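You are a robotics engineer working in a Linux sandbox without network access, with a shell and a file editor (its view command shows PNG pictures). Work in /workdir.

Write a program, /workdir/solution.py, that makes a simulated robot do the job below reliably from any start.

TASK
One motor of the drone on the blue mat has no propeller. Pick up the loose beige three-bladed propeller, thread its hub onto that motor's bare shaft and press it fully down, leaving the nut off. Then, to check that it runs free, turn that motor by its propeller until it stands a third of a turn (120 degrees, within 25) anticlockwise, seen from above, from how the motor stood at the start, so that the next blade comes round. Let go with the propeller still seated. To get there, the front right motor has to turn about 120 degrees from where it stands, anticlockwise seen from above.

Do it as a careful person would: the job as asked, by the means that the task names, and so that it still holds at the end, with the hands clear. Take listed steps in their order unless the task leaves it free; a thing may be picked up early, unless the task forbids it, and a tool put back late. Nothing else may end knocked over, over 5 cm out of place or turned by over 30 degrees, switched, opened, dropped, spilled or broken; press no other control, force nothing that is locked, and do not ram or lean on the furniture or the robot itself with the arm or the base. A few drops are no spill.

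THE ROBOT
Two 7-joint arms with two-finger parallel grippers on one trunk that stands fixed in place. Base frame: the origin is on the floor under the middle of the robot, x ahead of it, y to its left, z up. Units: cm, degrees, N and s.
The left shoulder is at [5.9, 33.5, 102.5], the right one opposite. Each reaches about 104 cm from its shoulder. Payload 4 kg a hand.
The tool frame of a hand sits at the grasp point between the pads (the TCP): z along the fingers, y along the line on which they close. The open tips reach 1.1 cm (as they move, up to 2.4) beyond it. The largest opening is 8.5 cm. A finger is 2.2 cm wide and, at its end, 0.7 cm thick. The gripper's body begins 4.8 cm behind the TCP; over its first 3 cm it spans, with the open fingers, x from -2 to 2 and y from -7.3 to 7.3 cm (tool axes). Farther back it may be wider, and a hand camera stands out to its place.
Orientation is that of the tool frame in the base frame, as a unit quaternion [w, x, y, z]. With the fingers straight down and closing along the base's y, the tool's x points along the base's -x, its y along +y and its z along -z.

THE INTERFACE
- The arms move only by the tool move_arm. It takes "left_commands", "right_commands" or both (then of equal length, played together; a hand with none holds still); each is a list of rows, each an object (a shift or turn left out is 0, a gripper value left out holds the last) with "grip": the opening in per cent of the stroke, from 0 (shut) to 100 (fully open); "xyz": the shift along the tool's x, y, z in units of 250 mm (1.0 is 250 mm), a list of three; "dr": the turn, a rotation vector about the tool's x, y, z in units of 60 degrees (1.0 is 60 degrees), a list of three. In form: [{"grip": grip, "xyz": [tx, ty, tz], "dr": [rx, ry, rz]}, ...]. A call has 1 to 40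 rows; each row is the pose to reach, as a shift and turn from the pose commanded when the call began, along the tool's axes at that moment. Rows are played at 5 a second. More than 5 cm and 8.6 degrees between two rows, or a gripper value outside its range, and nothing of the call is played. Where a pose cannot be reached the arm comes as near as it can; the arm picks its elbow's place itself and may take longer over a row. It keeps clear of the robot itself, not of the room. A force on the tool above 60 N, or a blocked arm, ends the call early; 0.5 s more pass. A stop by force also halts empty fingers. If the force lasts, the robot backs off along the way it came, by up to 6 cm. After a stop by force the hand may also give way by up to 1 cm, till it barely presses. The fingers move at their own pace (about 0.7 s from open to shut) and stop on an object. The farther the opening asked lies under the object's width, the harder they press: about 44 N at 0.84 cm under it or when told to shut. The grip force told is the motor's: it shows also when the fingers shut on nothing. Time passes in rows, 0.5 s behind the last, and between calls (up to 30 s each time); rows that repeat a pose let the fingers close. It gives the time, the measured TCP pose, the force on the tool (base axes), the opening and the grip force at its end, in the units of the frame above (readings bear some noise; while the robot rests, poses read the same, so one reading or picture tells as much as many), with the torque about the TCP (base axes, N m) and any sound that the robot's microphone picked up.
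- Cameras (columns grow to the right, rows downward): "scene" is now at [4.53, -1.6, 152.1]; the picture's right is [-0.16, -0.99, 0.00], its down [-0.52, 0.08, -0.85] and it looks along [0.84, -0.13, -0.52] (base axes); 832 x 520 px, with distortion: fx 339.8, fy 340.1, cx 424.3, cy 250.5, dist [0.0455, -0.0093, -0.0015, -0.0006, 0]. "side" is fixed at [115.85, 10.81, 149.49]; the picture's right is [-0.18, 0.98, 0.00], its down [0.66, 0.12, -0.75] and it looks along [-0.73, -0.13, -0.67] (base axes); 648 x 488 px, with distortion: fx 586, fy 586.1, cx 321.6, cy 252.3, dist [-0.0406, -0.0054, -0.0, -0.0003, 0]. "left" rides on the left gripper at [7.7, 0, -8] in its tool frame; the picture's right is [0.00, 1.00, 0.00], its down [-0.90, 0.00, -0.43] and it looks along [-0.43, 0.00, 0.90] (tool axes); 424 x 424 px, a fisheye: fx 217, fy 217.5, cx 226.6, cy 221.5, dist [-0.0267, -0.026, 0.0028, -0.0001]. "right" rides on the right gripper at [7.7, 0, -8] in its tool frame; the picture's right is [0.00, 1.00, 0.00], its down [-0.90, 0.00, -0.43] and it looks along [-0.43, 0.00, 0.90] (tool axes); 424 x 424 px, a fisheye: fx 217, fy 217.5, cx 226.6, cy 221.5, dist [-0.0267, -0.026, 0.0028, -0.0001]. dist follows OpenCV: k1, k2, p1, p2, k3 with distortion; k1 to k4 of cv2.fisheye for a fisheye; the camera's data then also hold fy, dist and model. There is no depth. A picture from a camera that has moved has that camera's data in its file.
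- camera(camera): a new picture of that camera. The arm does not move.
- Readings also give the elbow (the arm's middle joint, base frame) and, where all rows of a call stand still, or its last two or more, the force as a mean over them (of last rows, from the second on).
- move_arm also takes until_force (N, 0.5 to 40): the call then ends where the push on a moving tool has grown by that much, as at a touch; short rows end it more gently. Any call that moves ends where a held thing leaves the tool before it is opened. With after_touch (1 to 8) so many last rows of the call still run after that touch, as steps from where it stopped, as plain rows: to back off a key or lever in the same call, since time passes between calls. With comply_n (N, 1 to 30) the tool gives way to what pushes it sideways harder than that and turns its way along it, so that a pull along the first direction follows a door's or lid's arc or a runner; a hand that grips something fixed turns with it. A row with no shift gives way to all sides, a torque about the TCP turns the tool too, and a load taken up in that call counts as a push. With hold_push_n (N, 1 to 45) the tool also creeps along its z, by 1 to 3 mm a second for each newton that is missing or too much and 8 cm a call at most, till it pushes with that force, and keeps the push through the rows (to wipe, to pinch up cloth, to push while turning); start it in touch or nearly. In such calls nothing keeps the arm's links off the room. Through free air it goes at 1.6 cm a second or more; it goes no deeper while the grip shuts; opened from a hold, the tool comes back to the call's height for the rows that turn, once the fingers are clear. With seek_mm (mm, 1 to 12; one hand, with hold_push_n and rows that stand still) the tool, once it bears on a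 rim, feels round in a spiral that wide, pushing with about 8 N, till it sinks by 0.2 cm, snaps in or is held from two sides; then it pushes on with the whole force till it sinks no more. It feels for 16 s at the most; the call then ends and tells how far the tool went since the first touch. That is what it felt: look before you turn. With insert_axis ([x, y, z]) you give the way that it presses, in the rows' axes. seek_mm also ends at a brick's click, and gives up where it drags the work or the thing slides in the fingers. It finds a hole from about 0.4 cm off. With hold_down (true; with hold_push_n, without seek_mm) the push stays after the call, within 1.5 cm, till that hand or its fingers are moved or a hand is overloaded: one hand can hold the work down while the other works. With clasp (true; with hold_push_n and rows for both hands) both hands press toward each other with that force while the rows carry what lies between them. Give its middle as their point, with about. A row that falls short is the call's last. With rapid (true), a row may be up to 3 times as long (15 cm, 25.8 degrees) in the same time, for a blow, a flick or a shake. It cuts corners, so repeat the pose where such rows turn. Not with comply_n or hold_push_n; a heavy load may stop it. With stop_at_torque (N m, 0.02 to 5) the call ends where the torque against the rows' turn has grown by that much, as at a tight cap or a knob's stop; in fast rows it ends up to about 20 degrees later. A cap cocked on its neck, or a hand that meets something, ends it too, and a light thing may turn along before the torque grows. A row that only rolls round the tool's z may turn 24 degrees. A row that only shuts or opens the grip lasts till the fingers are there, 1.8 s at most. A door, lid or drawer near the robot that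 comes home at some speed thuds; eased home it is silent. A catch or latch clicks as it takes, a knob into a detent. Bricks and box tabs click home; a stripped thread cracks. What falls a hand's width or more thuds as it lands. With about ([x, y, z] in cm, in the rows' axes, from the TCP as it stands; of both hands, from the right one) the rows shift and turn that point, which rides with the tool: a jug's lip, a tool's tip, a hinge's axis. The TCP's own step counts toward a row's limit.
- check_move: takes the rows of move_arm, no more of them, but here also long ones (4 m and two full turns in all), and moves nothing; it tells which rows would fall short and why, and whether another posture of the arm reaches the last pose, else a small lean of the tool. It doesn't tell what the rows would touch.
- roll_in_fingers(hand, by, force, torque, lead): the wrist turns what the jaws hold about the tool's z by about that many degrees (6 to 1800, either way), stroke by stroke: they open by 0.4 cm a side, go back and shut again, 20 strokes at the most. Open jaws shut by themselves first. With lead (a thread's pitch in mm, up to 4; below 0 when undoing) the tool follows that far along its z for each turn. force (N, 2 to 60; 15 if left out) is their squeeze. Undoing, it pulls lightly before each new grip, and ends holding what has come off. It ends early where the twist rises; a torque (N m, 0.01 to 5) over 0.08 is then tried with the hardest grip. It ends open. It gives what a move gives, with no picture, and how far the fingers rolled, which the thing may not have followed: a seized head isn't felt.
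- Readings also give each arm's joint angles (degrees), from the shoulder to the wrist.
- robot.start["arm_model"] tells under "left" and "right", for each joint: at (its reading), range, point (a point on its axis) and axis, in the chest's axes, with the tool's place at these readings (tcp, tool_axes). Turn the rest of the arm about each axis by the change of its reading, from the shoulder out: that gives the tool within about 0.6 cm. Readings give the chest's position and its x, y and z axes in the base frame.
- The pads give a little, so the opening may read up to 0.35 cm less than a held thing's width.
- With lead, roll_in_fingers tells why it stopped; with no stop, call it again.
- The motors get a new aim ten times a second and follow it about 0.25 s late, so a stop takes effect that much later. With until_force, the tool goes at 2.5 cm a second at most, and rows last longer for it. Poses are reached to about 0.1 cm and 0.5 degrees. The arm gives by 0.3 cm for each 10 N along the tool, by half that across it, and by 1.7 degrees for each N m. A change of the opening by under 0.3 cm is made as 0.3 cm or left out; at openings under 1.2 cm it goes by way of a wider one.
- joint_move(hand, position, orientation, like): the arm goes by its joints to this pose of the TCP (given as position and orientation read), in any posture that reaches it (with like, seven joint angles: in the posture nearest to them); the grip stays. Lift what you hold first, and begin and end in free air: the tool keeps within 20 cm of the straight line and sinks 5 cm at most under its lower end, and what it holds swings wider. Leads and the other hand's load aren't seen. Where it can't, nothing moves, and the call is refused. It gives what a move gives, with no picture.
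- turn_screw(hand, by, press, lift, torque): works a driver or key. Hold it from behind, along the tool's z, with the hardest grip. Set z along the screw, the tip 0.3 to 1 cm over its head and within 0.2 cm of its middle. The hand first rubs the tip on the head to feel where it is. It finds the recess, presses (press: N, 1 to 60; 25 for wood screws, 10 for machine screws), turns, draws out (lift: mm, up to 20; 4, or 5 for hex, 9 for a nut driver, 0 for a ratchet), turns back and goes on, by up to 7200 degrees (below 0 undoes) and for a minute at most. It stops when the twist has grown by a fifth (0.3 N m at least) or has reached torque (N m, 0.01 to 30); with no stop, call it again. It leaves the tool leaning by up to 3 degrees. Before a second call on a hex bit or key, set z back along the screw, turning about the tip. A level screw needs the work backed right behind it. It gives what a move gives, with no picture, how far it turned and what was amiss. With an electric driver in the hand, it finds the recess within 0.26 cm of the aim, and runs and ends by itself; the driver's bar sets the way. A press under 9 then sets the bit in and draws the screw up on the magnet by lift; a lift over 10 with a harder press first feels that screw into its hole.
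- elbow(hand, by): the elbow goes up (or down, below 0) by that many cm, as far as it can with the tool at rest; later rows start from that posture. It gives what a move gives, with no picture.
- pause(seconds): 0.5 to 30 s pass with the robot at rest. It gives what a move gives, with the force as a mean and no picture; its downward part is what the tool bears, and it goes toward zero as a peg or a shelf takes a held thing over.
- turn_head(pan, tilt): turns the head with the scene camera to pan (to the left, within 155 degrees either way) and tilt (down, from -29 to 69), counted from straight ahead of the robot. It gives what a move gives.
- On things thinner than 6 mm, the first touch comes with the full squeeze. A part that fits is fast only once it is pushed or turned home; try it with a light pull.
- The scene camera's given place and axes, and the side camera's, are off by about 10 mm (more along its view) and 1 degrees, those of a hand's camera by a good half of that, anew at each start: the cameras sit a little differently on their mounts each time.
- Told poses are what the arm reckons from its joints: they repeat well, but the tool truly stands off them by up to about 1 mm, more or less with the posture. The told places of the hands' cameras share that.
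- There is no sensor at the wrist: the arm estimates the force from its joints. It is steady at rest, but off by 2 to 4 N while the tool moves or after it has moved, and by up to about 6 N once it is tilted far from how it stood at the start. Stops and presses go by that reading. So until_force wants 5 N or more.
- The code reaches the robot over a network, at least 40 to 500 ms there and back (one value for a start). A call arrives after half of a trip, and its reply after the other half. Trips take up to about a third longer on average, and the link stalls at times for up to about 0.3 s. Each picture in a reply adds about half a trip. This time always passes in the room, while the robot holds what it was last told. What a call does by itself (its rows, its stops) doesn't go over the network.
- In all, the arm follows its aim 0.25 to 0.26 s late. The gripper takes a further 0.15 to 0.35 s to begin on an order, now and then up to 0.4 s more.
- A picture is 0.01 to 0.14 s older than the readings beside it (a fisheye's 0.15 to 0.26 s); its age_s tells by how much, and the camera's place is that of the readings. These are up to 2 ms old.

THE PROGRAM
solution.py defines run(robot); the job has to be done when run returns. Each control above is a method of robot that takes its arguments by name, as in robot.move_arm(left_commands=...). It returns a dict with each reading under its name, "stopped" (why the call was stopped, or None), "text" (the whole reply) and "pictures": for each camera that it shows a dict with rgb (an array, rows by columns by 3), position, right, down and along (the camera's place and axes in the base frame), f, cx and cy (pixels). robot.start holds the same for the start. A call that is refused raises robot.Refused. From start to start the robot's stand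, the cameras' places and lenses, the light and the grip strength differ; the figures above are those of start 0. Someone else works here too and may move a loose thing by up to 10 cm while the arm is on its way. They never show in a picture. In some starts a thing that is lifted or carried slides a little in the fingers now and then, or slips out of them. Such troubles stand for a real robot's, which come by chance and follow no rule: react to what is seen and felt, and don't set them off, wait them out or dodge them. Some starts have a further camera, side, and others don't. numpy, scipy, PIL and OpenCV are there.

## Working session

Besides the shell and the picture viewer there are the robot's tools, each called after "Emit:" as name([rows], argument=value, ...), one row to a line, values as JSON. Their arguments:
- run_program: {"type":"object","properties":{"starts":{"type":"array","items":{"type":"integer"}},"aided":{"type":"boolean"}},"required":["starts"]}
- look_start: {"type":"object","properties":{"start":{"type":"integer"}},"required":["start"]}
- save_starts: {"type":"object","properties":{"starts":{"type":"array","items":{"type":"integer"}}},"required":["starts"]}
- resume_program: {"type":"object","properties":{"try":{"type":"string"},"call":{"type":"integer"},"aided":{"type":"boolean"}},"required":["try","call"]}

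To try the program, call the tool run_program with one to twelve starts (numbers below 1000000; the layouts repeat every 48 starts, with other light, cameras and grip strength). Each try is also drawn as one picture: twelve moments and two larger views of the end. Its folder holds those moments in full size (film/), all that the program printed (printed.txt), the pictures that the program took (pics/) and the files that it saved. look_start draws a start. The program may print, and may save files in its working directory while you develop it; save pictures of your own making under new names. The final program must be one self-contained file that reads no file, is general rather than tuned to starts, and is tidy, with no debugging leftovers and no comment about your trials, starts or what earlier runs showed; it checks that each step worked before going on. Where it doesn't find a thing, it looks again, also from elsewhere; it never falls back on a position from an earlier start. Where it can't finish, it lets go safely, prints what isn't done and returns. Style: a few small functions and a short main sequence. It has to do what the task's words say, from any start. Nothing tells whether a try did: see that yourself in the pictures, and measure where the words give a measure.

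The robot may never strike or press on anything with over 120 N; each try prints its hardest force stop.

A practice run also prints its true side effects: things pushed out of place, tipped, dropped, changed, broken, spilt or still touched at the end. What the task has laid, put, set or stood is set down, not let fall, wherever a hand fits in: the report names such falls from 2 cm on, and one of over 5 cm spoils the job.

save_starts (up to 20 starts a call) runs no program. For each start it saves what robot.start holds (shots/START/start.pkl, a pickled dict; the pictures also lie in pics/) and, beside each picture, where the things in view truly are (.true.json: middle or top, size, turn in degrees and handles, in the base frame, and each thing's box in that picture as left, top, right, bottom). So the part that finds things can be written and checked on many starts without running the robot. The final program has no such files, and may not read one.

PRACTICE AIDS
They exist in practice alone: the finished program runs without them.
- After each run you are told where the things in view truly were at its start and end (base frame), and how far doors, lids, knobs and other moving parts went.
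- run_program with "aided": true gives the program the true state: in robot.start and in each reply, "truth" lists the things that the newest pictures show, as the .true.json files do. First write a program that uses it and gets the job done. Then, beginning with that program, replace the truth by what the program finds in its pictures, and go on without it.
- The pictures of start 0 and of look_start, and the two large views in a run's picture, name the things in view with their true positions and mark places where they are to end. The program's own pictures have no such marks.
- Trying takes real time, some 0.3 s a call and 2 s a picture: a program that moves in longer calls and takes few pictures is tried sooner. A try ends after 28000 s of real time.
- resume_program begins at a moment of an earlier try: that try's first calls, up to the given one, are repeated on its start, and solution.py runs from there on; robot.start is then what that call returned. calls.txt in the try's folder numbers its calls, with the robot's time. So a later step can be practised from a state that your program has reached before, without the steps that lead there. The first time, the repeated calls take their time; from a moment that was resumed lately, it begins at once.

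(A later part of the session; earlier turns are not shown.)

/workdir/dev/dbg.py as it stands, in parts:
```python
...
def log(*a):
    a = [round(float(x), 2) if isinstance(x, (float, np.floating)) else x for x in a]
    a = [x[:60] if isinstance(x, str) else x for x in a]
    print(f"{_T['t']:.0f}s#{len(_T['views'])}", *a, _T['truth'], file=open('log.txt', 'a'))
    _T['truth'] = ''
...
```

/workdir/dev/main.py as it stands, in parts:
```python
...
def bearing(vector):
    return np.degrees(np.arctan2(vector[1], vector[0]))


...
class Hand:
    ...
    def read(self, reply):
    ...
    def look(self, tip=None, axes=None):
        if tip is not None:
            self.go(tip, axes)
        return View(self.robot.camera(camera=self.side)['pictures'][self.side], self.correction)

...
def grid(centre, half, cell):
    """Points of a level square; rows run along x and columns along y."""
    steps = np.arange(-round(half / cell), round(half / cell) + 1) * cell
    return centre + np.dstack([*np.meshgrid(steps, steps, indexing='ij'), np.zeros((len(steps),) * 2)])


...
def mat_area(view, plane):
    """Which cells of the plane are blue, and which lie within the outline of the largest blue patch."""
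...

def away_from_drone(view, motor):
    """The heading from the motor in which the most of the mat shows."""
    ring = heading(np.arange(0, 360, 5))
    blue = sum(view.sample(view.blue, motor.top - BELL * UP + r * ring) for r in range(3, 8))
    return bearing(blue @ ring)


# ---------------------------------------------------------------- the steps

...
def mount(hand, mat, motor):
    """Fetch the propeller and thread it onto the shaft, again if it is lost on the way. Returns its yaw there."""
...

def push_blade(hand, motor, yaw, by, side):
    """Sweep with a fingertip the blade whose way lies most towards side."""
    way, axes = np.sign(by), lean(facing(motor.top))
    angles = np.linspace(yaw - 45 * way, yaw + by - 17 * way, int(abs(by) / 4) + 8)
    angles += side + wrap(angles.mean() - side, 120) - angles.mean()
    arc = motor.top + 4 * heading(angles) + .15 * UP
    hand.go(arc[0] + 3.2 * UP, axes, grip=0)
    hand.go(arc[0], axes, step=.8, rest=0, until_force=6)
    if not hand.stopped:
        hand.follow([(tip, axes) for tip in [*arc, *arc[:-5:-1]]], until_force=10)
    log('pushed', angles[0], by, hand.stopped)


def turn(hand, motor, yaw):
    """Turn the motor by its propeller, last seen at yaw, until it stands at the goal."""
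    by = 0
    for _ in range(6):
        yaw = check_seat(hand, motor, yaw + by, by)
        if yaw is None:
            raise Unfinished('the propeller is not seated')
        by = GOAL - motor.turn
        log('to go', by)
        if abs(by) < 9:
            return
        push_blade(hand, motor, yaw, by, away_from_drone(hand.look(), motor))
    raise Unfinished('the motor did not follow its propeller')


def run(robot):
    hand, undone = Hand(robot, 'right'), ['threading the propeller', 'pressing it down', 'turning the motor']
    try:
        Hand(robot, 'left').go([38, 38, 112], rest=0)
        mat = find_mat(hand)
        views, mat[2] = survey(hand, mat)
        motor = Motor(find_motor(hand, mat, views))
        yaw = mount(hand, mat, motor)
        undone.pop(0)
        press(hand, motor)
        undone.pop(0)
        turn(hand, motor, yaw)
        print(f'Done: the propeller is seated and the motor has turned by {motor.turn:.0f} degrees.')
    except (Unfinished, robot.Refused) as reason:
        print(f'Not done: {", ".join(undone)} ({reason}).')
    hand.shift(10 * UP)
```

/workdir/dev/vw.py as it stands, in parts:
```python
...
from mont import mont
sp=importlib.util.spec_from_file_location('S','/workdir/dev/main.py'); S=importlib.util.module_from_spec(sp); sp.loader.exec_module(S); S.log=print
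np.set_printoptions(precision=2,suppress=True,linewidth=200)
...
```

View /tmp/m.png

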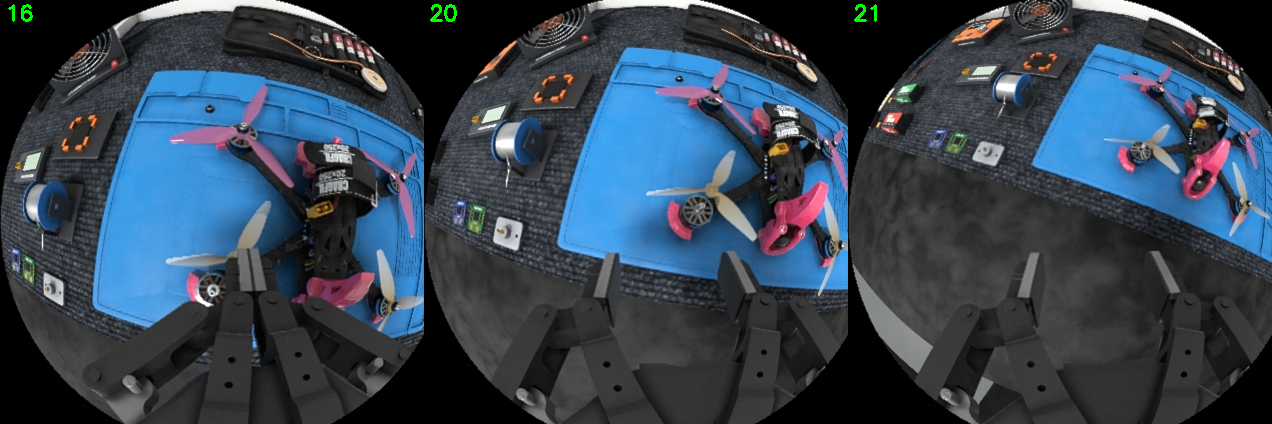

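```bash
cd /workdir; python3 - <<'E'
s=open('dev/main.py').read()
def swap(a,b,new):
    global s
    s=s[:s.index(a)]+new+(s[s.index(b):] if b else '')
swap('def away_from_drone','# ---------------------------------------------------------------- the steps','''def away_from_drone(view, motor):
    """The heading from the drone's body to the motor."""
    plane = grid(motor.top, 14, .3)
    blue, inside = mat_area(view, plane)
    return bearing((motor.top - plane[inside & ~blue]).sum(0))


''')
s=s.replace("def turn(hand, motor, yaw):","def turn(hand, motor, yaw, side):").replace("push_blade(hand, motor, yaw, by, away_from_drone(hand.look(), motor))","push_blade(hand, motor, yaw, by, side)")
s=s.replace("""        yaw = mount(hand, mat, motor)
""","""        side = away_from_drone(views[0], motor)
        log('side', side)
        yaw = mount(hand, mat, motor)
""").replace("        turn(hand, motor, yaw)\n","        turn(hand, motor, yaw, side)\n")
open('dev/main.py','w').write(s)
E
cat dev/main.py dev/dbg.py > solution.py; python3 -c "import solution"
```

```text
(no output)
```

Emit:
run_program(starts=[20,21,22,23,24,1031,5077,40123,250008,777777])

```text
start 20: the program ran to its end; ended at 182 s after 115 calls; force stops 0; side effects: none; picture: runs/022_start20/film.png
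truly, at the start (base frame, cm): front right motor middle [80.3, -8.0, 83.1], turned to -0.0 degrees (shut 0.0, open 360.0)
truly, at the end (base frame, cm): front right motor middle [80.5, -4.6, 83.1], turned to 0.0 degrees (shut 0.0, open 360.0); propeller middle [94.8, -6.6, 84.2], turned -99.0 degrees; rear right motor middle [93.9, -7.2, 83.1], turned to -0.0 degrees (shut 0.0, open 360.0); rear battery strap middle [90.3, -15.1, 86.6], turned to -0.1 degrees (shut -12.0, open 35.0); front battery strap middle [87.7, -15.2, 86.5], turned to 0.1 degrees (shut -12.0, open 35.0); propeller nut middle [98.7, -4.2, 81.0], turned -90.0 degrees; racing drone middle [85.5, -14.8, 85.3], turned 107.0 degrees; inner screw box lid middle [102.9, -6.5, 81.2], turned to -0.0 degrees (shut 0.0, open 150.0); outer screw box lid middle [102.9, 1.1, 81.2], turned to -0.0 degrees (shut 0.0, open 150.0); silicone work mat middle [89.7, -17.5, 80.8], turned -90.0 degrees; solder reel middle [84.5, 12.0, 84.3], turned to -0.0 degrees (shut 0.0, open 360.0); propeller nut middle [90.5, -24.9, 84.9], turned -99.0 degrees; propeller middle [89.9, -24.0, 84.3], turned -99.0 degrees; rear left motor middle [90.5, -24.9, 83.1], turned to 0.0 degrees (shut 0.0, open 360.0); board holder middle [94.5, 12.5, 81.3], turned -90.0 degrees; solder dispenser middle [83.6, 12.0, 82.9], turned -90.0 degrees
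truly, parts that move: front right motor turns from 0 (shut) to 360 (open) degrees: -0 at the start, -0 to -0 on the way, 0 at the end; front left motor turns from 0 (shut) to 360 (open) degrees: -0 at the start, -0.6 to -0 on the way, -0.6 at the end; brass insert slides from 0 (shut) to 5 (open) mm: 0 at the start, 0 to 0 on the way, 0 at the end; solder reel turns from 0 (shut) to 360 (open) degrees: -0 at the start, -0 to -0 on the way, -0 at the end; front battery strap turns from -12 (shut) to 35 (open) degrees: -0 at the start, -0.1 to 0.1 on the way, 0.1 at the end; rear battery strap turns from -12 (shut) to 35 (open) degrees: 0 at the start, -0.1 to 0 on the way, -0.1 at the end; rear right motor turns from 0 (shut) to 360 (open) degrees: -0 at the start, -0 to -0 on the way, -0 at the end; rear left motor turns from 0 (shut) to 360 (open) degrees: -0 at the start, -0 to -0 on the way, 0 at the end
Not done: threading the propeller, pressing it down, turning the motor (the bare motor was not found).

start 21: the program ran to its end; ended at 166 s after 94 calls; force stops 0; side effects: none; picture: runs/022_start21/film.png
truly, at the start (base frame, cm): front right motor middle [80.3, -3.0, 83.1], turned to -0.0 degrees (shut 0.0, open 360.0); propeller middle [67.3, 9.5, 80.4], turned -90.0 degrees
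truly, at the end (base frame, cm): front right motor middle [80.3, -3.0, 83.1], turned to 125.6 degrees (shut 0.0, open 360.0); propeller middle [79.9, -1.7, 84.2], turned 26.0 degrees; front battery strap middle [89.1, -12.3, 86.5], turned to -0.1 degrees (shut -12.0, open 35.0); rear battery strap middle [91.7, -11.7, 86.5], turned to 0.0 degrees (shut -12.0, open 35.0); racing drone middle [86.8, -12.2, 85.3], turned 117.0 degrees; propeller middle [94.7, -2.6, 84.2], turned -90.0 degrees; rear right motor middle [93.9, -3.3, 83.1], turned to 0.0 degrees (shut 0.0, open 360.0); solder reel middle [84.5, 17.0, 84.3], turned to -0.0 degrees (shut 0.0, open 360.0); brass insert middle [74.5, 17.0, 82.2], slid to 0.0 (shut 0.0, open 0.5); propeller nut middle [79.8, -21.1, 84.8], turned -90.0 degrees; propeller middle [79.6, -22.5, 84.2], turned -90.0 degrees; printed camera mount middle [74.5, 17.0, 81.2], turned -90.0 degrees; front left motor middle [79.8, -21.1, 83.1], turned to 0.0 degrees (shut 0.0, open 360.0); solder dispenser middle [83.6, 17.0, 82.9], turned -90.0 degrees; silicone work mat middle [89.8, -12.5, 80.8], turned -90.0 degrees; propeller nut middle [93.4, -21.4, 84.8], turned -90.0 degrees
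truly, parts that move: front right motor turns from 0 (shut) to 360 (open) degrees: -0 at the start, -0 to 125.6 on the way, 125.6 at the end; front left motor turns from 0 (shut) to 360 (open) degrees: -0 at the start, -0 to -0 on the way, 0 at the end; brass insert slides from 0 (shut) to 5 (open) mm: 0 at the start, 0 to 0 on the way, 0 at the end; front battery strap turns from -12 (shut) to 35 (open) degrees: -0 at the start, -0.1 to -0 on the way, -0.1 at the end; solder reel turns from 0 (shut) to 360 (open) degrees: -0 at the start, -0 to -0 on the way, -0 at the end; rear battery strap turns from -12 (shut) to 35 (open) degrees: 0 at the start, 0 to 0 on the way, 0 at the end; rear right motor turns from 0 (shut) to 360 (open) degrees: -0 at the start, -0 to -0 on the way, 0 at the end; rear left motor turns from 0 (shut) to 360 (open) degrees: -0 at the start, -0 to -0 on the way, -0 at the end
Done: the propeller is seated and the motor has turned by 127 degrees.

start 22: the program ran to its end; ended at 171 s after 80 calls; force stops 0; side effects: none; picture: runs/022_start22/film.png
truly, at the start (base frame, cm): front right motor middle [75.3, -3.0, 83.1], turned to -0.0 degrees (shut 0.0, open 360.0)
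truly, at the end (base frame, cm): front right motor middle [75.2, -3.0, 83.1], turned to 120.7 degrees (shut 0.0, open 360.0); propeller middle [74.9, -1.7, 84.2], turned 21.0 degrees; front battery strap middle [84.1, -12.3, 86.5], turned to -0.1 degrees (shut -12.0, open 35.0); rear battery strap middle [86.6, -11.7, 86.5], turned to 0.0 degrees (shut -12.0, open 35.0); racing drone middle [81.8, -12.2, 85.3], turned 117.0 degrees; propeller middle [89.7, -2.6, 84.2], turned -90.0 degrees; rear right motor middle [88.8, -3.3, 83.1], turned to 0.0 degrees (shut 0.0, open 360.0); solder reel middle [79.5, 17.0, 84.3], turned to -0.0 degrees (shut 0.0, open 360.0); propeller nut middle [74.8, -21.1, 84.8], turned -90.0 degrees; propeller middle [74.6, -22.5, 84.2], turned -90.0 degrees; printed camera mount middle [69.5, 17.0, 81.2], turned -90.0 degrees; front left motor middle [74.8, -21.1, 83.1], turned to 0.0 degrees (shut 0.0, open 360.0); solder dispenser middle [78.6, 17.0, 82.9], turned -90.0 degrees; silicone work mat middle [84.7, -12.5, 80.8], turned -90.0 degrees; propeller nut middle [88.4, -21.4, 84.8], turned -90.0 degrees; propeller middle [87.7, -20.6, 84.2], turned -90.0 degrees
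truly, parts that move: front right motor turns from 0 (shut) to 360 (open) degrees: -0 at the start, -0.1 to 120.7 on the way, 120.7 at the end; front left motor turns from 0 (shut) to 360 (open) degrees: -0 at the start, -0 to -0 on the way, 0 at the end; front battery strap turns from -12 (shut) to 35 (open) degrees: -0 at the start, -0.1 to -0 on the way, -0.1 at the end; rear battery strap turns from -12 (shut) to 35 (open) degrees: 0 at the start, 0 to 0 on the way, 0 at the end; solder reel turns from 0 (shut) to 360 (open) degrees: -0 at the start, -0 to -0 on the way, -0 at the end; rear right motor turns from 0 (shut) to 360 (open) degrees: -0 at the start, -0 to -0 on the way, 0 at the end; rear left motor turns from 0 (shut) to 360 (open) degrees: -0 at the start, -0 to -0 on the way, -0 at the end; inner screw box lid turns from 0 (shut) to 150 (open) degrees: -0 at the start, -0 to -0 on the way, -0 at the end
Done: the propeller is seated and the motor has turned by 121 degrees.

start 23: the program ran to its end; ended at 131 s after 85 calls; force stops 0; side effects: prop fr tipped; picture: runs/022_start23/film.png
truly, at the start (base frame, cm): front right motor middle [75.3, -13.0, 83.1], turned to -0.0 degrees (shut 0.0, open 360.0); propeller middle [62.3, -0.5, 80.4], turned -90.0 degrees
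truly, at the end (base frame, cm): front right motor middle [75.3, -13.0, 83.1], turned to -4.8 degrees (shut 0.0, open 360.0); propeller middle [76.9, -14.0, 83.5], turned -119.0 degrees; front battery strap middle [84.1, -22.3, 86.5], turned to -0.0 degrees (shut -12.0, open 35.0); rear battery strap middle [86.6, -21.7, 86.5], turned to 0.0 degrees (shut -12.0, open 35.0); racing drone middle [81.8, -22.2, 85.3], turned 117.0 degrees; propeller nut middle [74.8, -31.1, 84.8], turned -90.0 degrees; propeller middle [74.6, -32.5, 84.2], turned -90.0 degrees; propeller middle [89.7, -12.6, 84.2], turned -90.0 degrees; front left motor middle [74.8, -31.1, 83.1], turned to -0.0 degrees (shut 0.0, open 360.0); rear right motor middle [88.9, -13.3, 83.1], turned to 0.0 degrees (shut 0.0, open 360.0); brass insert middle [69.5, 7.0, 82.2], slid to 0.0 (shut 0.0, open 0.5); solder reel middle [79.5, 7.0, 84.3], turned to -0.0 degrees (shut 0.0, open 360.0); silicone work mat middle [84.7, -22.5, 80.8], turned -90.0 degrees; printed camera mount middle [69.5, 7.0, 81.2], turned -90.0 degrees; solder dispenser middle [78.6, 7.0, 82.9], turned -90.0 degrees; propeller nut middle [88.4, -31.4, 84.8], turned -90.0 degrees
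truly, parts that move: front right motor turns from 0 (shut) to 360 (open) degrees: -0 at the start, -4.8 to -0 on the way, -4.8 at the end; front left motor turns from 0 (shut) to 360 (open) degrees: -0 at the start, -0 to -0 on the way, -0 at the end; brass insert slides from 0 (shut) to 5 (open) mm: 0 at the start, 0 to 0 on the way, 0 at the end; front battery strap turns from -12 (shut) to 35 (open) degrees: -0 at the start, -0 to -0 on the way, -0 at the end; rear battery strap turns from -12 (shut) to 35 (open) degrees: 0 at the start, 0 to 0 on the way, 0 at the end; solder reel turns from 0 (shut) to 360 (open) degrees: -0 at the start, -0 to -0 on the way, -0 at the end; rear right motor turns from 0 (shut) to 360 (open) degrees: -0 at the start, -0 to -0 on the way, 0 at the end; rear left motor turns from 0 (shut) to 360 (open) degrees: -0 at the start, -0 to -0 on the way, -0 at the end
Not done: threading the propeller, pressing it down, turning the motor (the loose propeller was not found).

start 24: the program ran to its end; ended at 144 s after 81 calls; force stops 0; side effects: none; picture: runs/022_start24/film.png
truly, at the start (base frame, cm): front right motor middle [75.3, -8.0, 83.1], turned to -0.0 degrees (shut 0.0, open 360.0)
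truly, at the end (base frame, cm): front right motor middle [75.3, -8.0, 83.1], turned to 119.3 degrees (shut 0.0, open 360.0); propeller middle [75.1, -6.6, 84.2], turned 15.0 degrees; front battery strap middle [84.1, -17.3, 86.5], turned to -0.0 degrees (shut -12.0, open 35.0); rear battery strap middle [86.6, -16.7, 86.5], turned to 0.0 degrees (shut -12.0, open 35.0); racing drone middle [81.8, -17.2, 85.3], turned 117.0 degrees; propeller middle [89.7, -7.6, 84.2], turned -90.0 degrees; rear right motor middle [88.9, -8.3, 83.1], turned to -0.0 degrees (shut 0.0, open 360.0); solder reel middle [79.5, 12.0, 84.3], turned to -0.0 degrees (shut 0.0, open 360.0); propeller nut middle [74.8, -26.1, 84.8], turned -90.0 degrees; propeller middle [74.6, -27.5, 84.2], turned -90.0 degrees; printed camera mount middle [69.5, 12.0, 81.2], turned -90.0 degrees; front left motor middle [74.8, -26.1, 83.1], turned to 0.0 degrees (shut 0.0, open 360.0); solder dispenser middle [78.6, 12.0, 82.9], turned -90.0 degrees; silicone work mat middle [84.8, -17.5, 80.8], turned -90.0 degrees; propeller nut middle [88.4, -26.4, 84.8], turned -90.0 degrees; propeller middle [87.7, -25.5, 84.2], turned -90.0 degrees
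truly, parts that move: front right motor turns from 0 (shut) to 360 (open) degrees: -0 at the start, -1.6 to 119.3 on the way, 119.3 at the end; front left motor turns from 0 (shut) to 360 (open) degrees: -0 at the start, -0 to -0 on the way, 0 at the end; front battery strap turns from -12 (shut) to 35 (open) degrees: -0 at the start, -0 to -0 on the way, -0 at the end; rear battery strap turns from -12 (shut) to 35 (open) degrees: 0 at the start, 0 to 0 on the way, 0 at the end; solder reel turns from 0 (shut) to 360 (open) degrees: -0 at the start, -0 to -0 on the way, -0 at the end; rear right motor turns from 0 (shut) to 360 (open) degrees: -0 at the start, -0 to -0 on the way, -0 at the end; rear left motor turns from 0 (shut) to 360 (open) degrees: -0 at the start, -0 to -0 on the way, 0 at the end; inner screw box lid turns from 0 (shut) to 150 (open) degrees: -0 at the start, -0 to -0 on the way, -0 at the end
Done: the propeller is seated and the motor has turned by 120 degrees.

start 1031: the program ran to its end; ended at 132 s after 81 calls; force stops 0; side effects: none; picture: runs/022_start1031/film.png
truly, at the start (base frame, cm): front right motor middle [75.3, -13.0, 83.1], turned to -0.0 degrees (shut 0.0, open 360.0); propeller middle [62.3, -0.5, 80.4], turned -90.0 degrees
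truly, at the end (base frame, cm): front right motor middle [75.3, -13.0, 83.1], turned to 121.3 degrees (shut 0.0, open 360.0); propeller middle [75.2, -11.6, 84.2], turned 13.0 degrees; front battery strap middle [84.1, -22.3, 86.5], turned to -0.0 degrees (shut -12.0, open 35.0); rear battery strap middle [86.6, -21.7, 86.5], turned to 0.0 degrees (shut -12.0, open 35.0); propeller nut middle [88.9, -13.3, 84.8], turned -90.0 degrees; racing drone middle [81.8, -22.2, 85.3], turned 117.0 degrees; propeller middle [89.7, -12.6, 84.2], turned -90.0 degrees; rear right motor middle [88.9, -13.3, 83.1], turned to -0.0 degrees (shut 0.0, open 360.0); solder reel middle [79.5, 7.0, 84.3], turned to -0.0 degrees (shut 0.0, open 360.0); propeller nut middle [74.8, -31.1, 84.8], turned -90.0 degrees; propeller middle [74.6, -32.5, 84.2], turned -90.0 degrees; printed camera mount middle [69.5, 7.0, 81.2], turned -90.0 degrees; solder dispenser middle [78.6, 7.0, 82.9], turned -90.0 degrees; front left motor middle [74.8, -31.1, 83.1], turned to -0.0 degrees (shut 0.0, open 360.0); silicone work mat middle [84.8, -22.5, 80.8], turned -90.0 degrees; propeller nut middle [93.7, -9.2, 81.0], turned -90.0 degrees
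truly, parts that move: front right motor turns from 0 (shut) to 360 (open) degrees: -0 at the start, -6.9 to 121.3 on the way, 121.3 at the end; front left motor turns from 0 (shut) to 360 (open) degrees: -0 at the start, -0 to -0 on the way, -0 at the end; front battery strap turns from -12 (shut) to 35 (open) degrees: -0 at the start, -0 to -0 on the way, -0 at the end; rear battery strap turns from -12 (shut) to 35 (open) degrees: 0 at the start, 0 to 0 on the way, 0 at the end; solder reel turns from 0 (shut) to 360 (open) degrees: -0 at the start, -0 to -0 on the way, -0 at the end; rear right motor turns from 0 (shut) to 360 (open) degrees: -0 at the start, -0 to -0 on the way, -0 at the end; rear left motor turns from 0 (shut) to 360 (open) degrees: -0 at the start, -0 to -0 on the way, -0 at the end; inner screw box lid turns from 0 (shut) to 150 (open) degrees: -0 at the start, -0 to -0 on the way, -0 at the end
Done: the propeller is seated and the motor has turned by 122 degrees.

start 5077: the program ran to its end; ended at 172 s after 80 calls; force stops 0; side effects: none; picture: runs/022_start5077/film.png
truly, at the start (base frame, cm): front right motor middle [75.3, -13.0, 83.1], turned to -0.0 degrees (shut 0.0, open 360.0); propeller nut middle [74.8, -31.1, 84.8], turned -90.0 degrees; propeller middle [74.6, -32.4, 84.2], turned -90.0 degrees; front left motor middle [74.8, -31.1, 83.1], turned to -0.0 degrees (shut 0.0, open 360.0); propeller middle [62.3, -0.5, 80.4], turned -90.0 degrees; front battery strap middle [84.1, -22.3, 86.5], turned to -0.0 degrees (shut -12.0, open 35.0); racing drone middle [81.8, -22.2, 85.3], turned 117.0 degrees
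truly, at the end (base frame, cm): front right motor middle [75.3, -13.0, 83.1], turned to 119.1 degrees (shut 0.0, open 360.0); propeller middle [75.2, -11.6, 84.2], turned 12.0 degrees; front battery strap middle [84.1, -22.3, 86.5], turned to -0.0 degrees (shut -12.0, open 35.0); rear battery strap middle [86.7, -21.7, 86.5], turned to 0.0 degrees (shut -12.0, open 35.0); propeller nut middle [88.9, -13.3, 84.8], turned -90.0 degrees; racing drone middle [81.8, -22.2, 85.3], turned 117.0 degrees; propeller middle [89.7, -12.6, 84.2], turned -90.0 degrees; rear right motor middle [88.9, -13.3, 83.1], turned to -0.0 degrees (shut 0.0, open 360.0); solder reel middle [79.5, 7.0, 84.3], turned to -0.0 degrees (shut 0.0, open 360.0); brass insert middle [69.5, 7.0, 82.2], slid to 0.0 (shut 0.0, open 0.5); propeller nut middle [74.8, -31.1, 84.8], turned -90.0 degrees; propeller middle [74.6, -32.4, 84.2], turned -90.0 degrees; printed camera mount middle [69.5, 7.0, 81.2], turned -90.0 degrees; solder dispenser middle [78.6, 7.0, 82.9], turned -90.0 degrees; front left motor middle [74.8, -31.1, 83.1], turned to -0.0 degrees (shut 0.0, open 360.0); silicone work mat middle [84.8, -22.5, 80.8], turned -90.0 degrees
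truly, parts that move: front right motor turns from 0 (shut) to 360 (open) degrees: -0 at the start, -11.8 to 119.1 on the way, 119.1 at the end; front left motor turns from 0 (shut) to 360 (open) degrees: -0 at the start, -0 to -0 on the way, -0 at the end; front battery strap turns from -12 (shut) to 35 (open) degrees: -0 at the start, -0 to -0 on the way, -0 at the end; brass insert slides from 0 (shut) to 5 (open) mm: 0 at the start, 0 to 0 on the way, 0 at the end; rear battery strap turns from -12 (shut) to 35 (open) degrees: 0 at the start, 0 to 0 on the way, 0 at the end; solder reel turns from 0 (shut) to 360 (open) degrees: -0 at the start, -0 to -0 on the way, -0 at the end; rear right motor turns from 0 (shut) to 360 (open) degrees: -0 at the start, -0 to -0 on the way, -0 at the end; rear left motor turns from 0 (shut) to 360 (open) degrees: -0 at the start, -0 to -0 on the way, 0 at the end
Done: the propeller is seated and the motor has turned by 119 degrees.

start 40123: the program ran to its end; ended at 137 s after 82 calls; force stops 0; side effects: none; picture: runs/022_start40123/film.png
truly, at the start (base frame, cm): front right motor middle [75.3, -8.0, 83.1], turned to -0.0 degrees (shut 0.0, open 360.0); propeller middle [62.3, 4.5, 80.4], turned -90.0 degrees; propeller nut middle [74.8, -26.1, 84.8], turned -90.0 degrees; propeller middle [74.6, -27.5, 84.2], turned -90.0 degrees; front left motor middle [74.8, -26.1, 83.1], turned to -0.0 degrees (shut 0.0, open 360.0); printed camera mount middle [69.5, 12.0, 81.2], turned -90.0 degrees; circuit board middle [70.0, 19.0, 80.6], turned -90.0 degrees; circuit board middle [70.0, 24.0, 80.6], turned -82.0 degrees; solder reel middle [79.5, 12.0, 84.3], turned to -0.0 degrees (shut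 0.0, open 360.0); front battery strap middle [84.1, -17.3, 86.5], turned to -0.0 degrees (shut -12.0, open 35.0); racing drone middle [81.8, -17.2, 85.3], turned 116.0 degrees
truly, at the end (base frame, cm): front right motor middle [75.3, -8.0, 83.1], turned to 121.2 degrees (shut 0.0, open 360.0); propeller middle [75.1, -6.6, 84.2], turned 16.0 degrees; front battery strap middle [84.1, -17.3, 86.5], turned to -0.0 degrees (shut -12.0, open 35.0); rear battery strap middle [86.7, -16.7, 86.5], turned to 0.0 degrees (shut -12.0, open 35.0); racing drone middle [81.8, -17.2, 85.3], turned 117.0 degrees; propeller middle [89.7, -7.6, 84.2], turned -90.0 degrees; rear right motor middle [88.9, -8.3, 83.1], turned to -0.0 degrees (shut 0.0, open 360.0); solder reel middle [79.5, 12.0, 84.3], turned to -0.0 degrees (shut 0.0, open 360.0); propeller nut middle [74.8, -26.1, 84.8], turned -90.0 degrees; propeller middle [74.6, -27.5, 84.2], turned -90.0 degrees; printed camera mount middle [69.5, 12.0, 81.2], turned -90.0 degrees; front left motor middle [74.8, -26.1, 83.1], turned to -0.0 degrees (shut 0.0, open 360.0); solder dispenser middle [78.6, 12.0, 82.9], turned -90.0 degrees; silicone work mat middle [84.8, -17.5, 80.8], turned -90.0 degrees; propeller nut middle [88.4, -26.4, 84.8], turned -90.0 degrees; propeller middle [87.7, -25.6, 84.2], turned -90.0 degrees
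truly, parts that move: front right motor turns from 0 (shut) to 360 (open) degrees: -0 at the start, -0 to 121.2 on the way, 121.2 at the end; front left motor turns from 0 (shut) to 360 (open) degrees: -0 at the start, -0 to -0 on the way, -0 at the end; solder reel turns from 0 (shut) to 360 (open) degrees: -0 at the start, -0 to -0 on the way, -0 at the end; front battery strap turns from -12 (shut) to 35 (open) degrees: -0 at the start, -0 to -0 on the way, -0 at the end; rear battery strap turns from -12 (shut) to 35 (open) degrees: 0 at the start, 0 to 0 on the way, 0 at the end; rear right motor turns from 0 (shut) to 360 (open) degrees: -0 at the start, -0 to -0 on the way, -0 at the end; rear left motor turns from 0 (shut) to 360 (open) degrees: -0 at the start, -0 to -0 on the way, -0 at the end; inner screw box lid turns from 0 (shut) to 150 (open) degrees: -0 at the start, -0 to -0 on the way, -0 at the end
Done: the propeller is seated and the motor has turned by 121 degrees.

start 250008: the program ran to its end; ended at 132 s after 83 calls; force stops 0; side effects: none; picture: runs/022_start250008/film.png
truly, at the start (base frame, cm): front right motor middle [75.3, -8.0, 83.1], turned to -0.0 degrees (shut 0.0, open 360.0); propeller middle [62.3, 4.5, 80.4], turned -90.0 degrees; printed camera mount middle [69.5, 12.0, 81.2], turned -90.0 degrees; circuit board middle [70.0, 19.0, 80.6], turned -90.0 degrees; circuit board middle [70.0, 24.0, 80.6], turned -82.0 degrees; propeller middle [74.6, -27.4, 84.2], turned -90.0 degrees
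truly, at the end (base frame, cm): front right motor middle [75.3, -8.0, 83.1], turned to 116.9 degrees (shut 0.0, open 360.0); propeller middle [75.1, -6.6, 84.2], turned 16.0 degrees; front battery strap middle [84.1, -17.3, 86.5], turned to -0.0 degrees (shut -12.0, open 35.0); rear battery strap middle [86.7, -16.7, 86.5], turned to 0.0 degrees (shut -12.0, open 35.0); racing drone middle [81.8, -17.2, 85.3], turned 117.0 degrees; propeller nut middle [88.9, -8.3, 84.8], turned -90.0 degrees; propeller middle [89.7, -7.6, 84.2], turned -90.0 degrees; rear right motor middle [88.9, -8.3, 83.1], turned to -0.0 degrees (shut 0.0, open 360.0); solder reel middle [79.5, 12.0, 84.3], turned to -0.0 degrees (shut 0.0, open 360.0); propeller nut middle [74.8, -26.1, 84.8], turned -90.0 degrees; propeller middle [74.6, -27.5, 84.2], turned -90.0 degrees; printed camera mount middle [69.5, 12.0, 81.2], turned -90.0 degrees; front left motor middle [74.8, -26.1, 83.1], turned to -0.0 degrees (shut 0.0, open 360.0); solder dispenser middle [78.6, 12.0, 82.9], turned -90.0 degrees; silicone work mat middle [84.8, -17.5, 80.8], turned -90.0 degrees; propeller nut middle [93.7, -4.2, 81.0], turned -90.0 degrees
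truly, parts that move: front right motor turns from 0 (shut) to 360 (open) degrees: -0 at the start, -3.3 to 116.9 on the way, 116.9 at the end; front left motor turns from 0 (shut) to 360 (open) degrees: -0 at the start, -0 to -0 on the way, -0 at the end; front battery strap turns from -12 (shut) to 35 (open) degrees: -0 at the start, -0 to -0 on the way, -0 at the end; rear battery strap turns from -12 (shut) to 35 (open) degrees: 0 at the start, 0 to 0 on the way, 0 at the end; solder reel turns from 0 (shut) to 360 (open) degrees: -0 at the start, -0 to -0 on the way, -0 at the end; rear right motor turns from 0 (shut) to 360 (open) degrees: -0 at the start, -0 to -0 on the way, -0 at the end; rear left motor turns from 0 (shut) to 360 (open) degrees: -0 at the start, -0 to -0 on the way, -0 at the end; inner screw box lid turns from 0 (shut) to 150 (open) degrees: -0 at the start, -0 to -0 on the way, -0 at the end
Done: the propeller is seated and the motor has turned by 116 degrees.

start 777777: the program ran to its end; ended at 180 s after 89 calls; force stops 0; side effects: none; picture: runs/022_start777777/film.png
truly, at the start (base frame, cm): front right motor middle [75.3, -13.0, 83.1], turned to -0.0 degrees (shut 0.0, open 360.0); propeller nut middle [74.8, -31.1, 84.8], turned -90.0 degrees; propeller middle [62.3, -0.5, 80.4], turned -90.0 degrees; propeller middle [74.6, -32.5, 84.2], turned -90.0 degrees; front left motor middle [74.8, -31.1, 83.1], turned to -0.0 degrees (shut 0.0, open 360.0); printed camera mount middle [69.5, 7.0, 81.2], turned -90.0 degrees; circuit board middle [70.0, 14.0, 80.6], turned -90.0 degrees; circuit board middle [70.0, 19.0, 80.6], turned -82.0 degrees; front battery strap middle [84.1, -22.3, 86.5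], turned to -0.0 degrees (shut -12.0, open 35.0); racing drone middle [81.8, -22.2, 85.3], turned 116.0 degrees
truly, at the end (base frame, cm): front right motor middle [75.3, -13.0, 83.1], turned to 120.7 degrees (shut 0.0, open 360.0); propeller middle [75.1, -11.6, 84.2], turned 14.0 degrees; front battery strap middle [84.1, -22.3, 86.5], turned to -0.1 degrees (shut -12.0, open 35.0); rear battery strap middle [86.6, -21.7, 86.5], turned to 0.0 degrees (shut -12.0, open 35.0); propeller nut middle [88.9, -13.3, 84.8], turned -90.0 degrees; racing drone middle [81.8, -22.2, 85.3], turned 117.0 degrees; propeller middle [89.7, -12.6, 84.2], turned -90.0 degrees; rear right motor middle [88.9, -13.3, 83.1], turned to -0.0 degrees (shut 0.0, open 360.0); solder reel middle [79.5, 7.0, 84.3], turned to -0.0 degrees (shut 0.0, open 360.0); propeller nut middle [74.8, -31.1, 84.8], turned -90.0 degrees; propeller middle [74.6, -32.5, 84.2], turned -90.0 degrees; printed camera mount middle [69.5, 7.0, 81.2], turned -90.0 degrees; solder dispenser middle [78.6, 7.0, 82.9], turned -90.0 degrees; front left motor middle [74.8, -31.1, 83.1], turned to -0.0 degrees (shut 0.0, open 360.0); silicone work mat middle [84.7, -22.5, 80.8], turned -90.0 degrees; propeller nut middle [88.4, -31.4, 84.8], turned -90.0 degrees
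truly, parts that move: front right motor turns from 0 (shut) to 360 (open) degrees: -0 at the start, -3.2 to 120.7 on the way, 120.7 at the end; front left motor turns from 0 (shut) to 360 (open) degrees: -0 at the start, -0 to -0 on the way, -0 at the end; front battery strap turns from -12 (shut) to 35 (open) degrees: -0 at the start, -0.1 to -0 on the way, -0.1 at the end; rear battery strap turns from -12 (shut) to 35 (open) degrees: 0 at the start, 0 to 0 on the way, 0 at the end; solder reel turns from 0 (shut) to 360 (open) degrees: -0 at the start, -0 to -0 on the way, -0 at the end; rear right motor turns from 0 (shut) to 360 (open) degrees: -0 at the start, -0 to -0 on the way, -0 at the end; rear left motor turns from 0 (shut) to 360 (open) degrees: -0 at the start, -0 to -0 on the way, 0 at the end; inner screw box lid turns from 0 (shut) to 150 (open) degrees: -0 at the start, -0 to -0 on the way, -0 at the end
Done: the propeller is seated and the motor has turned by 122 degrees.
```

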